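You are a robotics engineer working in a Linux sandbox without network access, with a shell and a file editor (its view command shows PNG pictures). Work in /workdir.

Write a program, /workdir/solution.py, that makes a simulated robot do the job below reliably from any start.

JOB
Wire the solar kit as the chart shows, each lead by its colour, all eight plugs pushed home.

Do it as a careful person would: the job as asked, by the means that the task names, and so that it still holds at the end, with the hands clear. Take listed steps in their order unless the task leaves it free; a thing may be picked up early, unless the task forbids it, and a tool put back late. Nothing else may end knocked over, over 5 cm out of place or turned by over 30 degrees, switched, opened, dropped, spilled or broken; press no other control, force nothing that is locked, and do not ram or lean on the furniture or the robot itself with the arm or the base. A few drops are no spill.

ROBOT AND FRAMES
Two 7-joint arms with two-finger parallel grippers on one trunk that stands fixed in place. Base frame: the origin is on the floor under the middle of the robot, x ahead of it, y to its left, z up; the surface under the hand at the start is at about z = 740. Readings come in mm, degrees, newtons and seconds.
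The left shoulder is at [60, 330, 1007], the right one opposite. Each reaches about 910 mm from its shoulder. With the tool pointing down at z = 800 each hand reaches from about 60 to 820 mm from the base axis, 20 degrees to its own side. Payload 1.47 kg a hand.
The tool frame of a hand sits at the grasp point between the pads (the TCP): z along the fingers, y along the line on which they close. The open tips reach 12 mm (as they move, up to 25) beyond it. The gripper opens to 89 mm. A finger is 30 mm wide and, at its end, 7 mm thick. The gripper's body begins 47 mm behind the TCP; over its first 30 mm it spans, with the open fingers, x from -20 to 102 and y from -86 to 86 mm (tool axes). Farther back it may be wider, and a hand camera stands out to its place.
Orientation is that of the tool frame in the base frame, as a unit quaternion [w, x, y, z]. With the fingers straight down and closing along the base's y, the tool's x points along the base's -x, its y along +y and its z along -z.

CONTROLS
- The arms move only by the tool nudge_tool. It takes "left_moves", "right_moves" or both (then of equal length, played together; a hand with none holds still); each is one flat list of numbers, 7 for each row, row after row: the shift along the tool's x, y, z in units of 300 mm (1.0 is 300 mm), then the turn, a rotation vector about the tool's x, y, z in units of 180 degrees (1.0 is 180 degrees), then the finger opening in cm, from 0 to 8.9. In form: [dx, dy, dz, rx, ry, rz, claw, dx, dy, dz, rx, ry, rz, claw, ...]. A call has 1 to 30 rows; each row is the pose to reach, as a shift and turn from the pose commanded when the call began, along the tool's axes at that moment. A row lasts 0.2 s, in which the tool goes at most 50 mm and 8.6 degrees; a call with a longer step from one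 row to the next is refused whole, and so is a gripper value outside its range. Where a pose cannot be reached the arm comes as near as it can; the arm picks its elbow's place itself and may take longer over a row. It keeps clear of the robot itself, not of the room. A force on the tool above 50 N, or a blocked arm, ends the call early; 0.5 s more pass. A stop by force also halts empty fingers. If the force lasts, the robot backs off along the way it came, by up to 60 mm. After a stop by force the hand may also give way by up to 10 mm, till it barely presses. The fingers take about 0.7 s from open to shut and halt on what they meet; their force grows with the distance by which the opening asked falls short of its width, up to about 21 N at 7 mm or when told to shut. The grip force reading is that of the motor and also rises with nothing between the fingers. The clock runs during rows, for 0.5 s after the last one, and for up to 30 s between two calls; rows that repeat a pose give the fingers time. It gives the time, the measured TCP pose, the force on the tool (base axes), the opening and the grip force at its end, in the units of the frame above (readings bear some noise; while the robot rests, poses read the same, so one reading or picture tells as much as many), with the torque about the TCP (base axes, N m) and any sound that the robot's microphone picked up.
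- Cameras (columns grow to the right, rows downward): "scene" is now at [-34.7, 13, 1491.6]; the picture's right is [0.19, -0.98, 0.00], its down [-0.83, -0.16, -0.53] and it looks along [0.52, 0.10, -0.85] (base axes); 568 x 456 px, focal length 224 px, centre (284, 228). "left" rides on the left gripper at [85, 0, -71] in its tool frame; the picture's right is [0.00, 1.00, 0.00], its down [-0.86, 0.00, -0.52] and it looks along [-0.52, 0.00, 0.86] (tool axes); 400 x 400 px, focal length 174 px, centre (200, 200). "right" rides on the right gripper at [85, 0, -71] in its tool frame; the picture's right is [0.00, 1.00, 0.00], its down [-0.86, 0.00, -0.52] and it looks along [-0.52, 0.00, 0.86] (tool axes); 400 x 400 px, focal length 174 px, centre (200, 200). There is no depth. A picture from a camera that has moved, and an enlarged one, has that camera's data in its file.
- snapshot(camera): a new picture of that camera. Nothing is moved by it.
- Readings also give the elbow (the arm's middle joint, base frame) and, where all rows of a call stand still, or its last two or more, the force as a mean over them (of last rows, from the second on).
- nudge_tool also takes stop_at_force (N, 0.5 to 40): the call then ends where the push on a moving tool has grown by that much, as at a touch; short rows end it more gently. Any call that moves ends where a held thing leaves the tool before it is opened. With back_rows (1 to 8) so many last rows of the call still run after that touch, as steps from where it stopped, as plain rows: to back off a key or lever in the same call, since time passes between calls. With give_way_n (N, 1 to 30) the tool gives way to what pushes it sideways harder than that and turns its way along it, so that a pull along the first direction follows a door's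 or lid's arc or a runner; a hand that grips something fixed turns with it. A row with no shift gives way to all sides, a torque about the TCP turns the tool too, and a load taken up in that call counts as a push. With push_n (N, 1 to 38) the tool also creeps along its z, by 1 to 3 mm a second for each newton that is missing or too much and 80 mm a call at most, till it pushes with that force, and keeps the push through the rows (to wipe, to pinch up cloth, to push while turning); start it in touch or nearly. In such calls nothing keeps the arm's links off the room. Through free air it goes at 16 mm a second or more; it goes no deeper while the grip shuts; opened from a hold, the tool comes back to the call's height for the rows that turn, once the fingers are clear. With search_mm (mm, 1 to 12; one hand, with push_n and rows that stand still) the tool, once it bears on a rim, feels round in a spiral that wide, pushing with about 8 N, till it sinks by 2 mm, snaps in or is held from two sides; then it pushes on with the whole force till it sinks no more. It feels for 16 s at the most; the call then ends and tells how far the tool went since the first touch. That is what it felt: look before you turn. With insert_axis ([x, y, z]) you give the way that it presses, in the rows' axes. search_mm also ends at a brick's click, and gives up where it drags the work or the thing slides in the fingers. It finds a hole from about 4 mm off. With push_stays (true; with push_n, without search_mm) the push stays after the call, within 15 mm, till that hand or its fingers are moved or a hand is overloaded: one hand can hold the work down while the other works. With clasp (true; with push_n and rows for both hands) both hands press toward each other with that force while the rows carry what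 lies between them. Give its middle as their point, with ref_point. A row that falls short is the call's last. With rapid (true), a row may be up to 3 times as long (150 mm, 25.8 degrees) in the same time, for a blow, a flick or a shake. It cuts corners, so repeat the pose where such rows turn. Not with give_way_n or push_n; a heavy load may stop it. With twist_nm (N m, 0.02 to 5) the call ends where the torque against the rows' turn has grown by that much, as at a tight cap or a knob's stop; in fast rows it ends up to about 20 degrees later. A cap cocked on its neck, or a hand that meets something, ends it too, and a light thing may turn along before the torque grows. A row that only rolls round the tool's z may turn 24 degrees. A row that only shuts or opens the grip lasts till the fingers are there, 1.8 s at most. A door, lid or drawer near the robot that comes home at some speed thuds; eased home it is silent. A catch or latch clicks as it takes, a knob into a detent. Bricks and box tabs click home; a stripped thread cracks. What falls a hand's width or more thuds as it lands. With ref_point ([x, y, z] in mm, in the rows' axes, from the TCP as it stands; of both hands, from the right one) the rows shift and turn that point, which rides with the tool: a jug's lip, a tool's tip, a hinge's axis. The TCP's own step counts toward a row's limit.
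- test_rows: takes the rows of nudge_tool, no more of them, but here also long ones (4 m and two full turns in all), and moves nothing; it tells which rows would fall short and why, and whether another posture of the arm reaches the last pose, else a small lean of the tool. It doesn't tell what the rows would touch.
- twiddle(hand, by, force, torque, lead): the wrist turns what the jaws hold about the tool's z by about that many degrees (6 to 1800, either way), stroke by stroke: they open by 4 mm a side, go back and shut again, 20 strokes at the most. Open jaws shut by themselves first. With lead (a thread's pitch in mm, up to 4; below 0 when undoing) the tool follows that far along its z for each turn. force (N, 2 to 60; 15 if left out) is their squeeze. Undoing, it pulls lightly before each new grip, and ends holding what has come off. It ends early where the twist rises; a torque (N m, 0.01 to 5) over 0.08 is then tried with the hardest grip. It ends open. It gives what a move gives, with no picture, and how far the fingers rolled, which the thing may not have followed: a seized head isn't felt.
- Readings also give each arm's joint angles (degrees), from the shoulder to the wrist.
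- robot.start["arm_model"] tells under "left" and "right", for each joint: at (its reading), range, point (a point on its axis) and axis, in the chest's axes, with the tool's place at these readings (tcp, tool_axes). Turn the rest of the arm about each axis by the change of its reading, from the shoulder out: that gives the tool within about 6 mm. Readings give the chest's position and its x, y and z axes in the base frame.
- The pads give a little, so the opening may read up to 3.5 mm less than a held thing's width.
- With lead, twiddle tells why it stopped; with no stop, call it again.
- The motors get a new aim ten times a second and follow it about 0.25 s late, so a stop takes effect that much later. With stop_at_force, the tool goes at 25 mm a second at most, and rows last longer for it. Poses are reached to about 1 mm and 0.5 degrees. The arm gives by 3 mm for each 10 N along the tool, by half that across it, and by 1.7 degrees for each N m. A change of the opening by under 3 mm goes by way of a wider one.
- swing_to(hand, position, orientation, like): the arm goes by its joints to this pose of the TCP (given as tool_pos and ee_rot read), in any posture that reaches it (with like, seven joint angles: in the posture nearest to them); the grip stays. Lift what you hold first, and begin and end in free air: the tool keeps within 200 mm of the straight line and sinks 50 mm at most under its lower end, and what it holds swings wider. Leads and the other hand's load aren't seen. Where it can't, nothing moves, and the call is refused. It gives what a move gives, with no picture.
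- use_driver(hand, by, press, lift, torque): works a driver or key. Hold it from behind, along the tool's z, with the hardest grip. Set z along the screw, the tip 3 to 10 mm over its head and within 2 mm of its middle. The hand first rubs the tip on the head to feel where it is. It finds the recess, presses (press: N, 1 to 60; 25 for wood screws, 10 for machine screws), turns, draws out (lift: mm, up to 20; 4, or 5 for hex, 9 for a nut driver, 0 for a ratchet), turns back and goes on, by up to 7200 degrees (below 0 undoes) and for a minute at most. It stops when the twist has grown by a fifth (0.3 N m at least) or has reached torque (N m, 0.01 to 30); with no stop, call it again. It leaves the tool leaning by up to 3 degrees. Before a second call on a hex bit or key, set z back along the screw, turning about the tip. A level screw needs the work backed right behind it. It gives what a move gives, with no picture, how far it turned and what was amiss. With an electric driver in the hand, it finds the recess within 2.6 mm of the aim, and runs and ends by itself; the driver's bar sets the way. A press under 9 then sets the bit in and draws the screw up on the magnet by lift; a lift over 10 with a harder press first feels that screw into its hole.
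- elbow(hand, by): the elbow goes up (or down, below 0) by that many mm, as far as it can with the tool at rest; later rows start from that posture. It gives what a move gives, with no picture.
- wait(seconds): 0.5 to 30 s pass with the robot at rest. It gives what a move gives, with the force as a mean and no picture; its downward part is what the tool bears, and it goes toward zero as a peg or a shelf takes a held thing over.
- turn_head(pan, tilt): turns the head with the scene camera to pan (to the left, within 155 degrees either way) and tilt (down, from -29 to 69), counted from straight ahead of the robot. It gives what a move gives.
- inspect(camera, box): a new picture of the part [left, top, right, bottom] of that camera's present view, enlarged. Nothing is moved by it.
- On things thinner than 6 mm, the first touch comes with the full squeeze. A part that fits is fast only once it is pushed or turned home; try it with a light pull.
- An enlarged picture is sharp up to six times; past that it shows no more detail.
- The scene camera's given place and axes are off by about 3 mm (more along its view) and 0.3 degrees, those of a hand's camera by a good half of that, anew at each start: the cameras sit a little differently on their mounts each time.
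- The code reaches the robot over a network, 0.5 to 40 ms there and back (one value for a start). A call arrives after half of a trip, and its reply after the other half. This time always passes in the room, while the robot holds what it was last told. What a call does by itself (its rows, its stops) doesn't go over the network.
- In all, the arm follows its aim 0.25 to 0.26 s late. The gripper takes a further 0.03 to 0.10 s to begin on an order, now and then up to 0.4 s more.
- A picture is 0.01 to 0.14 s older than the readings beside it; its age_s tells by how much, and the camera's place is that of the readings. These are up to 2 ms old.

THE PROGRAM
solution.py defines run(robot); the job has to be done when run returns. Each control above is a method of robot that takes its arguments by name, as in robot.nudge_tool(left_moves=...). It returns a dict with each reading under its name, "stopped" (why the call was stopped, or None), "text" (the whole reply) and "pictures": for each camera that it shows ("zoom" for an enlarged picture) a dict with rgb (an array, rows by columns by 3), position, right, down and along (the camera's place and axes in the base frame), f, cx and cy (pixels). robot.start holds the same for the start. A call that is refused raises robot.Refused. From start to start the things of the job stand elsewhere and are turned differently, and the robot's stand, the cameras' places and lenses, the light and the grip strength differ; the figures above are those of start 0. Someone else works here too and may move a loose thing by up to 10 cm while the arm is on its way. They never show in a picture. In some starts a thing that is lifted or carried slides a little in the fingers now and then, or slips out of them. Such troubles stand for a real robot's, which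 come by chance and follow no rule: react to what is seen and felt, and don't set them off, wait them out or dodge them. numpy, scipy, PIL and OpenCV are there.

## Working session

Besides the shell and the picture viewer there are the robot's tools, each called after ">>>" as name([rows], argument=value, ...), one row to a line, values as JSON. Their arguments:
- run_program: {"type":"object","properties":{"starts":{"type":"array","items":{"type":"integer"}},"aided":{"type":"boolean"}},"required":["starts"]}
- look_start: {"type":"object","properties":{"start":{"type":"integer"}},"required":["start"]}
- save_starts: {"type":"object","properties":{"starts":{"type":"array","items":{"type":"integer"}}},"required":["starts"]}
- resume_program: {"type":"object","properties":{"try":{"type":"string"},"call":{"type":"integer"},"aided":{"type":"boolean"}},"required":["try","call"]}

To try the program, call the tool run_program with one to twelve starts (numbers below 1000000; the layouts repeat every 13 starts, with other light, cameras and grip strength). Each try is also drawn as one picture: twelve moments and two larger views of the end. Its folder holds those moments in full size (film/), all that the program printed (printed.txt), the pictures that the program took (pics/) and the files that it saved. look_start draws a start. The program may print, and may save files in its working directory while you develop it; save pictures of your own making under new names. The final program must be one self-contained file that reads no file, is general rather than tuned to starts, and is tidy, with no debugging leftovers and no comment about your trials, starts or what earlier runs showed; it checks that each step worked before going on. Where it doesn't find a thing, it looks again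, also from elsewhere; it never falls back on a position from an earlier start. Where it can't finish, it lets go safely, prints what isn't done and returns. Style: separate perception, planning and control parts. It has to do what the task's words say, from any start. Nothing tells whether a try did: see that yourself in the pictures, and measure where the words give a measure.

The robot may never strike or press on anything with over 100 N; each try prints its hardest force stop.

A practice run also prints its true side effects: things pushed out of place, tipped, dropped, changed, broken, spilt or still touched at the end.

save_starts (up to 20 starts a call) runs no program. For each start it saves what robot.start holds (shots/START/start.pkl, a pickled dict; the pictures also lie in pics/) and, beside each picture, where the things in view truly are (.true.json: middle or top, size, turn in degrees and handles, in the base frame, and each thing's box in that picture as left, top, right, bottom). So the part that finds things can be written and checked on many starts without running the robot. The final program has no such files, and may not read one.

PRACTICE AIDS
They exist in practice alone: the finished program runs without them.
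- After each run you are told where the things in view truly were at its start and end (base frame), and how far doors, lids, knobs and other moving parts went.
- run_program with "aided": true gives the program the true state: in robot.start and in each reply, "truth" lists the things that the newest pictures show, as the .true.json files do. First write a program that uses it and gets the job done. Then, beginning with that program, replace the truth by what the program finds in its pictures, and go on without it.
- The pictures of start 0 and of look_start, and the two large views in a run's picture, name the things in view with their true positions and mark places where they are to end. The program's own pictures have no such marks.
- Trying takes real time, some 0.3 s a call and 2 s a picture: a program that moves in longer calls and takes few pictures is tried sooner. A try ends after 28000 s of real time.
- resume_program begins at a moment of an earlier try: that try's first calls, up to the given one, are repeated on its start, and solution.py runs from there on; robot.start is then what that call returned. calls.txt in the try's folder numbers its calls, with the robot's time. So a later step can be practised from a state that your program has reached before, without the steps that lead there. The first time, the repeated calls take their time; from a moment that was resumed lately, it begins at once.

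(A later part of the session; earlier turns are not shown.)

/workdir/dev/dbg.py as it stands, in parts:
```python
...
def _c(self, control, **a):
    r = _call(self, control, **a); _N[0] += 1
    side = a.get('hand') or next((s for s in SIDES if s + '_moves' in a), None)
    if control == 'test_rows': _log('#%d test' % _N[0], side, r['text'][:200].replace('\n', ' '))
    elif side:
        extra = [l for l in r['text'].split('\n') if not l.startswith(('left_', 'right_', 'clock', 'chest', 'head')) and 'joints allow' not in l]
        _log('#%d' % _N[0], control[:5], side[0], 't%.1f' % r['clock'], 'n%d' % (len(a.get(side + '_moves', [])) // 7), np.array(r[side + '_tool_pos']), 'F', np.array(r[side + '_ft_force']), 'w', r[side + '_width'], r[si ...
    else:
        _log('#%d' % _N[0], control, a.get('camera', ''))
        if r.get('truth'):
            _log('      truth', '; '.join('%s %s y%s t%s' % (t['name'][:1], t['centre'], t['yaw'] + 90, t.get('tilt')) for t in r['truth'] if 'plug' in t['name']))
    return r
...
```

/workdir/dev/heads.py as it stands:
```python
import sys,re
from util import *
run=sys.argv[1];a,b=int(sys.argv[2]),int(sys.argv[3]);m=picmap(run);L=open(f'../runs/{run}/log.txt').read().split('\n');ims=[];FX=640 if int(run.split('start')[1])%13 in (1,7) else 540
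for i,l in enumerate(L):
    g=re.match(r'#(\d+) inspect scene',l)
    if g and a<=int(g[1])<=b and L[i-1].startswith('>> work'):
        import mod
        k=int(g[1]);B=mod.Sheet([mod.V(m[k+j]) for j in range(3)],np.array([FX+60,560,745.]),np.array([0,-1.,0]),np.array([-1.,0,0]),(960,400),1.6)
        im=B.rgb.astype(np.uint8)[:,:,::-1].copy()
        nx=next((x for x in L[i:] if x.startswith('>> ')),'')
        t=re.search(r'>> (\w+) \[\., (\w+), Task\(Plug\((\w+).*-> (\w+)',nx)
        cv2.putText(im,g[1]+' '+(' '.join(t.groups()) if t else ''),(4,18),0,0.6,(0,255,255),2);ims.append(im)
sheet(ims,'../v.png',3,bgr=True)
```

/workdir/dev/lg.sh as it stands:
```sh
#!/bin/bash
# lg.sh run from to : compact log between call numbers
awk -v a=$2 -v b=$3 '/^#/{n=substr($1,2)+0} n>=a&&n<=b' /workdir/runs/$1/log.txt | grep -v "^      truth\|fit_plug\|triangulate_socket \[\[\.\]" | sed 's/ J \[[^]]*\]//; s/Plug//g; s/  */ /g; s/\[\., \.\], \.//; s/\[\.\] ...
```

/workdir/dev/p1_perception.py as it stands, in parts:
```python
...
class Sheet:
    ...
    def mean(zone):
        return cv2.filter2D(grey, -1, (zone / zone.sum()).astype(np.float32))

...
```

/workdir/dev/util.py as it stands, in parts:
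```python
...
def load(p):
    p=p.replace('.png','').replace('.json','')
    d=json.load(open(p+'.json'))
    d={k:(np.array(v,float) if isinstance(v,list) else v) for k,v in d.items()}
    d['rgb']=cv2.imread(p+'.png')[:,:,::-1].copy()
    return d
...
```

```bash
cd /workdir/dev; sed -i "s/and 'joints allow' not in l\]/and 'joints allow' not in l and 'stops so far' not in l]/" dbg.py; awk '/^#/{n=substr($1,2)+0} n>=236&&n<=249' ../runs/014_start420275/log.txt | grep -v "fit_plug" | cut -c1-190; python - <<'E'
import pickle
s=pickle.load(open(__import__('glob').glob('/workdir/shots/*/start.pkl')[0],'rb'))
print([j['range'] for j in s['arm_model']['left']['joints']] if 'joints' in s['arm_model']['left'] else s['arm_model']['left'])
E
```

```text
#236 test left every row is in reach
>> plug_in [., left, Task(Plug(red [320.2 159.6 746. ] yaw -30.0 pitch 0.0) -> SOLAR)]
#237 nudge l t287.9 n10 [481.7 208.7 863.1] F [-0.2  0.6  0.6] w 21.7 0.1 J [  82  -10  -67  145  -31   27 -140]  
#238 inspect left
  = triangulate_socket [[.], [538.2 159.6 778.3], [ 1. -0.  0.]] -> None
#239 nudge l t289.7 n6 [482.8 109.1 864.4] F [-0.3 -0.7  0. ] w 21.7 0.1 J [  92    5  -62  137   -7   27 -144]  
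#240 inspect left
  = triangulate_socket [[., .], [538.2 159.6 778.3], [ 1. -0.  0.]] -> [538.6 159.6 782.6]
#241 nudge l t291.9 n8 [284.4 116.6 835.1] F [ 0.1 -0.1 -0.1] w 21.7 0.1 J [  81  -34  -46  169  -55   31 -126]  
#242 inspect left
  = measure_lying_plug [Plug(red [327.2 158.6 746. ] yaw -30.0 pitch 0.0), [.]] -> Plug(red [324.6 158.6 745.8] yaw -33.2 pitch 0.6)
#243 nudge l t294.0 n6 [316.  163.1 790. ] F [ 0.2 -0.5 -0.3] w 21.7 0.0 J [  76  -20  -60  169  -66   14 -135]  
#244 inspect left
  = measure_lying_plug [Plug(red [327.2 158.6 746. ] yaw -30.0 pitch 0.0), [., .]] -> Plug(red [323.7 158.6 746.7] yaw -32.9 pitch 0.0)
#245 nudge l t296.0 n1 [315.  165.9 771. ] F [-0.7 -0.5 -0.2] w 21.7 0.1 J [  76   -9  -61  168  -70    2 -129]  
#246 nudge l t297.0 n2 [314.8 164.  768.3] F [-1.3  0.1  2.9] w 21.7 0.1 J [  76   -7  -61  168  -70    1 -128]  
#247 nudge l t297.9 n2 [313.7 164.3 768.4] F [ 0.  -0.4 -0.5] w 12.1 28.2 J [  76   -7  -61  168  -70    2 -128] stopped in row 2 (left hand): the force on the tool passed its limit at 50 N 
!! plug_in the left hand stopped: stopped in row 2 (left hand): the force on the tool passed its limit at 50 N (the readings are from after the stop); the commanded pose is now the measured 
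#248 nudge l t299.1 n2 [314.5 163.9 768.3] F [ 0.1 -0.8  0.3] w 21.7 0.0 J [  76   -7  -61  168  -70    1 -128]  ['stops so far: 1, the hardest at 50 N']
#249 nudge l t301.6 n10 [ 332.6  430.  1019.1] F [-0.3  0.4 -0.5] w 21.7 0.2 J [  50  -62  -44  138  -38   95 -158]  ['stops so far: 1, the hardest at 50 N']
>> work [.]
{'at': [76.39, -41.48, -39.29, 113.64, -25.2, 99.73, -139.65], 'range': [[-175.0, 175.0], [-116.0, 118.0], [-175.0, 175.0], [-3.0, 181.0], [-175.0, 175.0], [-95.0, 178.0], [-175.0, 175.0]], 'point': [[60.0, 330.0, 0.0], [60.0, 330.0, 0.0], [14.3, 518.6, 219.5], [53.8, 496.9, 246.4], [323.4, 311.2, 373.5], [323.4, 311.2, 373.5], [381.4, 262.0, 276.5]], 'axis': [[0.0, 0.0, -1.0], [0.9719, 0.2353, 0.0], [0.1559, -0.6438, -0.7491], [0.6406, 0.6432, -0.4195], [-0.7513, 0.6379, -0.1692], [0.6472, 0.7623, 0.0002], [-0.0003, -0.0001, 1.0]], 'slides': [False, False, False, False, False, False, False], 'tcp': [381.4, 262.0, 126.7], 'tool_axes': [[-1.0, -0.0003, -0.0003], [-0.0003, 1.0, 0.0001], [0.0003, 0.0001, -1.0]]}
```

```bash
cd /workdir/dev; cat > t20.py <<'E'
import glob,re,numpy as np
R=[]
for f in sorted(glob.glob('../runs/01[134]*/log.txt')):
    prev=None;mode=''
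    for l in open(f):
        if l.startswith('>> '): mode=l.split()[1]
        g=re.match(r'#(\d+) nudge (\w) t\S+ n\d+ \[(.*?)\] F \[(.*?)\] w (\S+) (\S+)',l)
        if not g: continue
        cur=(np.array(g[3].split(),float),np.array(g[4].split(),float),float(g[5]))
        if prev and prev[2]>20 and cur[2]<14 and cur[0][2]<775: R.append((mode,prev[0][2],prev[1][2],cur[0][2],cur[1][2],cur[2],f[8:22],g[1]))
        prev=cur
for mode,lo,hi in (('plug_in',767,771),('make_room',763,766.8)):
    A=np.array([r[1:6] for r in R if r[0]==mode]); print(mode,len(A))
    for z in np.arange(lo,hi,0.2):
        s=A[(A[:,0]>=z-0.01)&(A[:,0]<z+0.19)]
        if len(s): print('%.1f n=%3d Fbefore %.1f (max %.1f)  dz %.2f Fafter %.1f (max %.1f)'%(z,len(s),s[:,1].mean(),s[:,1].max(),(s[:,2]-s[:,0]).mean(),s[:,3].mean(),s[:,3].max()))
E
python t20.py
```

```text
plug_in 315
767.0 n=  1 Fbefore 3.8 (max 3.8)  dz -0.20 Fafter 3.4 (max 3.4)
767.2 n=  2 Fbefore 0.1 (max 0.2)  dz 0.00 Fafter 0.1 (max 1.5)
767.8 n=  3 Fbefore 1.9 (max 6.0)  dz -0.03 Fafter 1.6 (max 6.0)
768.0 n=  3 Fbefore 2.8 (max 3.8)  dz 0.03 Fafter 1.7 (max 3.2)
768.2 n= 48 Fbefore 1.3 (max 7.0)  dz 0.06 Fafter 1.0 (max 8.2)
768.4 n=133 Fbefore 0.6 (max 5.8)  dz -0.00 Fafter 0.5 (max 4.5)
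768.6 n= 64 Fbefore 0.2 (max 2.7)  dz 0.02 Fafter 0.3 (max 3.5)
768.8 n= 29 Fbefore 0.0 (max 1.2)  dz -0.01 Fafter 0.3 (max 1.1)
769.0 n= 16 Fbefore 0.5 (max 5.5)  dz -0.09 Fafter 0.6 (max 5.5)
769.2 n=  5 Fbefore -0.3 (max 0.1)  dz -0.06 Fafter 0.4 (max 2.3)
769.4 n=  5 Fbefore -0.4 (max 0.2)  dz -0.04 Fafter -0.3 (max 0.0)
769.6 n=  1 Fbefore 0.4 (max 0.4)  dz -0.10 Fafter 0.4 (max 0.4)
770.4 n=  1 Fbefore 0.5 (max 0.5)  dz 0.00 Fafter -0.2 (max -0.2)
770.8 n=  2 Fbefore 5.7 (max 7.0)  dz 1.15 Fafter 8.2 (max 8.6)
make_room 106
765.0 n=  3 Fbefore 1.6 (max 3.3)  dz -0.10 Fafter -0.0 (max 0.1)
765.2 n= 32 Fbefore 1.5 (max 6.0)  dz -0.18 Fafter 0.8 (max 5.8)
765.4 n= 27 Fbefore 0.3 (max 2.0)  dz -0.16 Fafter 0.1 (max 1.2)
765.6 n=  8 Fbefore -0.2 (max 0.4)  dz 0.00 Fafter -0.0 (max 0.8)
765.8 n=  2 Fbefore 0.2 (max 0.3)  dz -0.05 Fafter -0.4 (max -0.3)
766.0 n=  1 Fbefore 6.2 (max 6.2)  dz -1.20 Fafter 1.4 (max 1.4)
766.2 n=  1 Fbefore 0.3 (max 0.3)  dz -0.10 Fafter -0.1 (max -0.1)
```

```bash
cd /workdir/dev; python heads.py 014_start903281 0 460; ./lg.sh 014_start903281 284 326 150
```

```text
#284 inspect scene
 filled PANEL SOLAR 1 2 3 A B
 = order C:3.7
#285 test left every row is in reach
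>> make_room [., left, Task((blue [536.3 61.3 746. ] yaw -172.5 pitch 0.0) -> C)]
#286 nudge l t335.4 n13 [464.2 63.7 899.9] F [0.4 0.4 0. ] w 22.2 0.1 
#287 inspect left
 = shifts 27 87 tow [404.4 99.4]->[288.4 13.3] | 97 tow [396.4 105.4]->[279. 11.6] | 103 tow [404.4 99.4]->[288.4 13.3]
#288 test left every row is in reach
#289 nudge l t337.4 n7 [402.5 100.2 783.8] F [ 0. 0.4 -1.3] w 22.2 0.0 
#290 nudge l t338.5 n1 [405.9 99.2 768.5] F [-0.3 -0.2 0. ] w 22.2 0.1 
#291 nudge l t339.6 n2 [404.2 100.1 765.6] F [-0.5 -0.4 0.6] w 22.2 0.0 
#292 nudge l t340.5 n2 [404.3 99.3 765.4] F [-0.6 -0.8 0. ] w 22.2 0.1 
#293 nudge l t341.6 n2 [404.3 99.3 765.4] F [-0.8 0.4 -0.2] w 2.2 22.5 
#294 nudge l t343.5 n6 [396.5 93.2 778. ] F [1.6 0.5 0.5] w 2.2 22.8 stopped in row 2 (left hand): the force on the tool changed by as much as was ask
!! make_room the left hand stopped: stopped in row 2 (left hand): the force on the tool changed by as much as was asked; the commanded pose now lies o
#295 nudge l t344.6 n2 [395. 93.9 777.9] F [-0.8 0.8 -0.3] w 21.5 0.1 
#296 nudge l t347.5 n12 [ 330. 430.6 1019.3] F [ 0.4 -0.8 -0.5] w 21.5 0.1 
>> work [.]
#297 inspect scene
#298 inspect scene
#299 inspect scene
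 filled PANEL SOLAR 1 2 3 A B
 = order C:3.8
#300 test right every row is in reach
>> make_room [., right, Task((blue [536.3 63.3 746. ] yaw -172.5 pitch 0.0) -> C)]
#301 nudge r t351.7 n15 [467.2 63. 894.7] F [-0.4 -0.2 0.5] w 21.9 0.1 
#302 inspect right
 = shifts 27 133 tow [383.1 122.2]->[262.3 10.3] | 151 tow [383.1 122.2]->[262.3 10.3] | 152 tow [374.5 127.3]->[253. 8.6]
#303 test right every row is in reach
#304 nudge r t353.5 n6 [383.1 121.5 780.2] F [ 0.6 0.7 -0.3] w 21.9 0.0 
#305 nudge r t354.5 n1 [382.3 121.7 767.5] F [-0.6 0.2 0.1] w 21.9 0.1 
#306 nudge r t355.4 n2 [382.9 121.7 766.2] F [ 0.7 0.1 -0.3] w 21.9 0.0 
#307 nudge r t356.3 n2 [383. 121.6 766.3] F [-0.6 0.4 -0.4] w 21.9 0.1 
#308 nudge r t357.2 n2 [384.2 123.2 765.4] F [-0.3 -0.1 2. ] w 21.6 0.0 
#309 nudge r t358.5 n2 [384.3 123.1 764.5] F [-0.3 0.8 1.2] w 2.2 22.5 
#310 nudge r t360.7 n6 [368.8 105.3 775.5] F [ 2.7 -0.2 0. ] w 2.2 22.6 stopped in row 2 (right hand): the force on the tool changed by as much as was
!! make_room the right hand stopped: stopped in row 2 (right hand): the force on the tool changed by as much as was asked; the commanded pose now lies
#311 nudge r t361.8 n2 [366.6 107.2 774.7] F [-0.2 -0.9 1. ] w 21.5 0.1 
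#312 nudge r t365.3 n15 [ 329.1 -397.3 1021.3] F [-0.1 -0.2 0.1] w 21.5 0.0 
>> work [.]
#313 inspect scene
#314 inspect scene
#315 inspect scene
 filled PANEL SOLAR 1 2 3 A B
 = order C:3.8
#316 test left every row is in reach
>> make_room [., left, Task((blue [536.3 65.3 746. ] yaw -172.5 pitch 0.0) -> C)]
#317 nudge l t369.2 n13 [464.9 65.6 900.9] F [-0.9 0.3 0.6] w 21.5 0.0 
#318 inspect left
 = shifts 27 86 tow [403.9 102.6]->[288.4 15.3] | 92 tow [412.1 96.9]->[297.8 16.9] | 103 tow [403.9 102.6]->[288.4 15.3]
#319 test left every row is in reach
#320 nudge l t373.0 n7 [403.7 101.6 787.4] F [ 0.1 -1. 0.4] w 21.5 0.0 
#321 nudge l t374.5 n1 [404.4 103.6 766.6] F [ 0.8 0.2 -0.4] w 21.5 0.1 
#322 nudge l t375.4 n2 [403.6 102.5 765.7] F [-0.2 -0.4 0.2] w 21.5 0.0 
#323 nudge l t376.5 n2 [403.5 102.5 765.7] F [ 0.8 -0.2 -0.2] w 2.3 23.2 
#324 nudge l t378.4 n6 [397.1 96.3 780. ] F [ 2.2 -0.5 0.5] w 2.3 23.2 stopped in row 2 (left hand): the force on the tool changed by as much as was a
!! make_room the left hand stopped: stopped in row 2 (left hand): the force on the tool changed by as much as was asked; the commanded pose now lies o
#325 nudge l t379.5 n2 [396.6 96.7 779.7] F [ 0.4 0.5 -0.4] w 21.7 0.0 
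#326 nudge l t382.4 n12 [ 328.6 429.8 1022.1] F [-0.4 -0.3 0.2] w 21.7 0.0 
```

View /workdir/v.png

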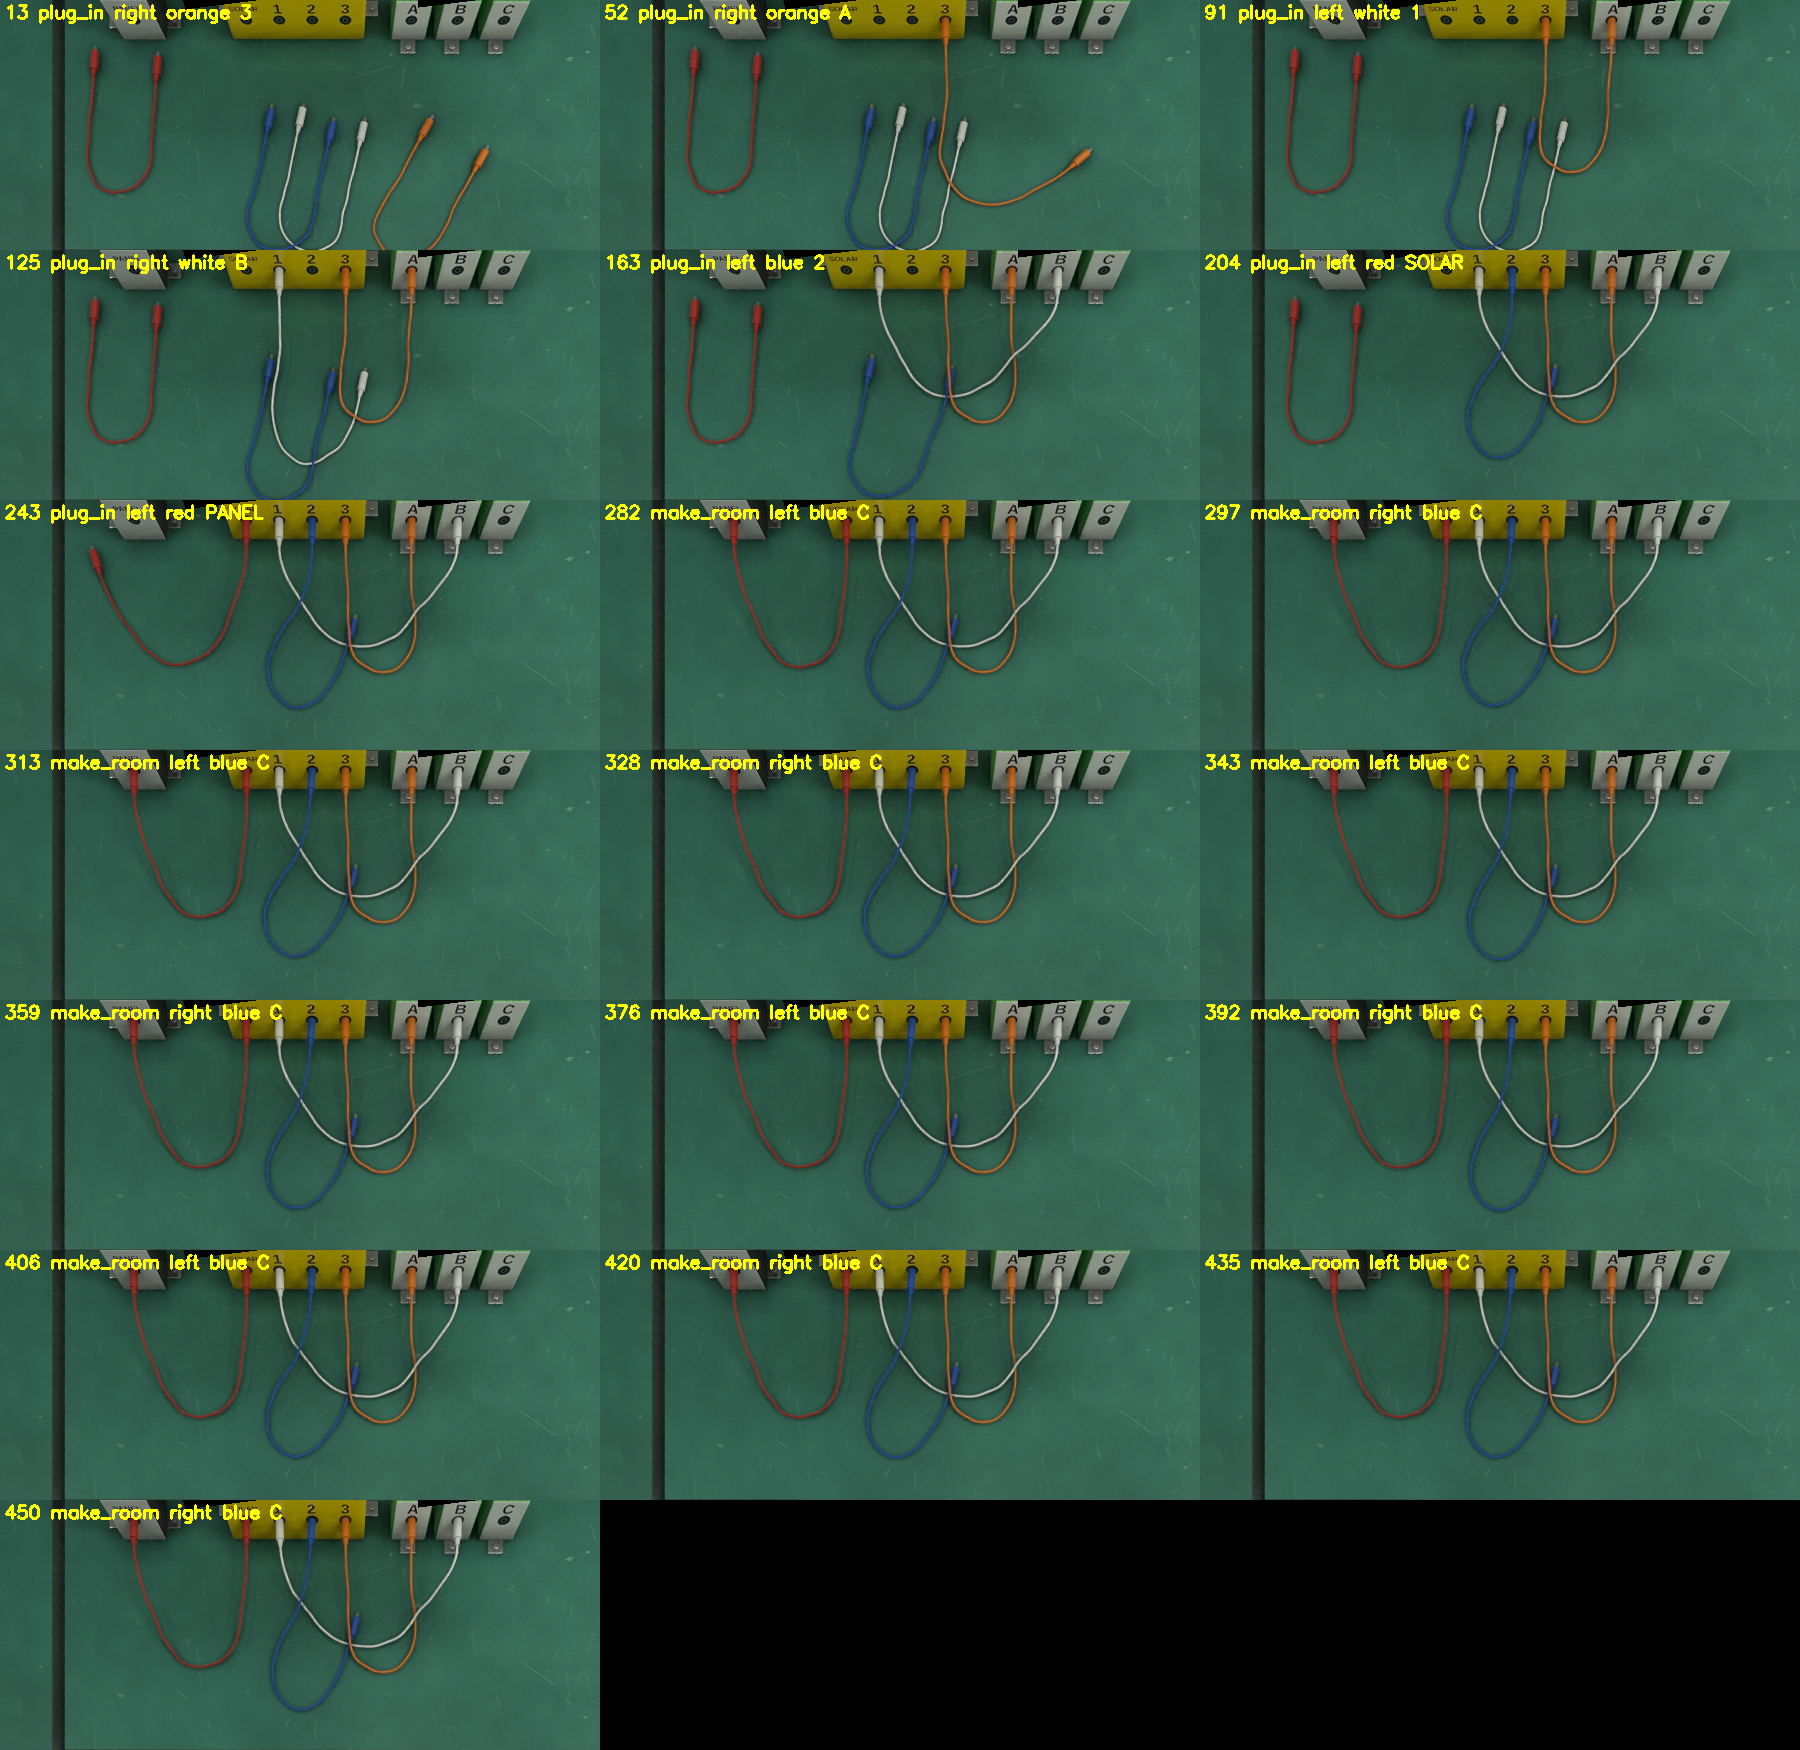

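```bash
cd /workdir/dev; grep -h "" /dev/null; for d in ../runs/01[134]*; do s=${d##*start}; fx=540; [ $((s%13)) = 1 -o $((s%13)) = 7 ] && fx=640; grep "^>> \(make_room\|plug_in\)" $d/log.txt | sed 's/.*Plug(\([a-z]*\) \[ *\([0-9.]*\) .*/\1 \2/' | awk -v fx=$fx -v d=${d##*/} '$2>fx-20{n++} END{if(n)print d,n}'; done; python heads.py 014_start193032 0 440; ./lg.sh 014_start193032 305 312 150;  ./lg.sh 014_start193032 376 384 150 | head -20;  grep -c "test " ../runs/014_start193032/log.txt
```

```text
013_start26 22
013_start34 1
013_start35 12
014_start193032 10
014_start903281 20
#305 inspect scene
#306 inspect scene
 filled PANEL SOLAR 1 3 A B C
 = order 2:3.3
#307 test right every row is in reach
>> make_room [., right, Task((blue [ 534.2 -243.1 746. ] yaw -172.5 pitch 0.0) -> 2)]
#308 nudge r t369.6 n10 [ 465. -245. 902.1] F [-0.6 0.3 -0.2] w 22.0 0.1 
#309 inspect right
 = shifts 0 
!! make_room the right hand can't get at the blue plug
#310 nudge r t371.6 n7 [ 329.1 -399.7 1018. ] F [-0.4 0.2 -0.4] w 22.0 0.1 
>> work [.]
#311 inspect scene
#312 inspect scene
#376 inspect scene
 filled PANEL SOLAR 1 3 A B C
 = order 2:3.8
#377 test left every row is in reach
>> make_room [., left, Task((blue [443.9 45.4 746. ] yaw -127.5 pitch 0.0) -> 2)]
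#378 nudge l t445.4 n13 [465.2 47.4 902.4] F [0.7 0.6 0.5] w 21.7 0.0 
#379 inspect left
 = shifts 38 6 lift [452.2 53.9]->[ 407.7 -168.4] | 12 lift [444.9 44.4]->[ 419.7 -168.5] | 25 lift [444.9 44.4]->[ 419.7 -168.5]
#380 test left left hand would fall short: row 5, 6 (row 5: joint 1 at its end (1 is at the shoulder); short by 49.0 mm and 27.0 degrees; another post
#381 test left left hand would fall short: row 1, 2, 3, 4, 5, 6 (row 1: joint 7 at its end (1 is at the shoulder); short by 24.0 mm and 47.0 degrees; 
#382 test left left hand would fall short: row 5, 6 (row 5: joint 1 at its end (1 is at the shoulder); short by 47.0 mm and 14.0 degrees; another post
#383 test left left hand would fall short: row 5, 6 (row 5: joint 1 at its end (1 is at the shoulder); short by 36.0 mm and 11.0 degrees; another post
#384 test left left hand would fall short: row 1, 2, 3, 4, 5, 6 (row 1: joint 7 at its end (1 is at the shoulder); short by 24.0 mm and 47.0 degrees; 
53
```

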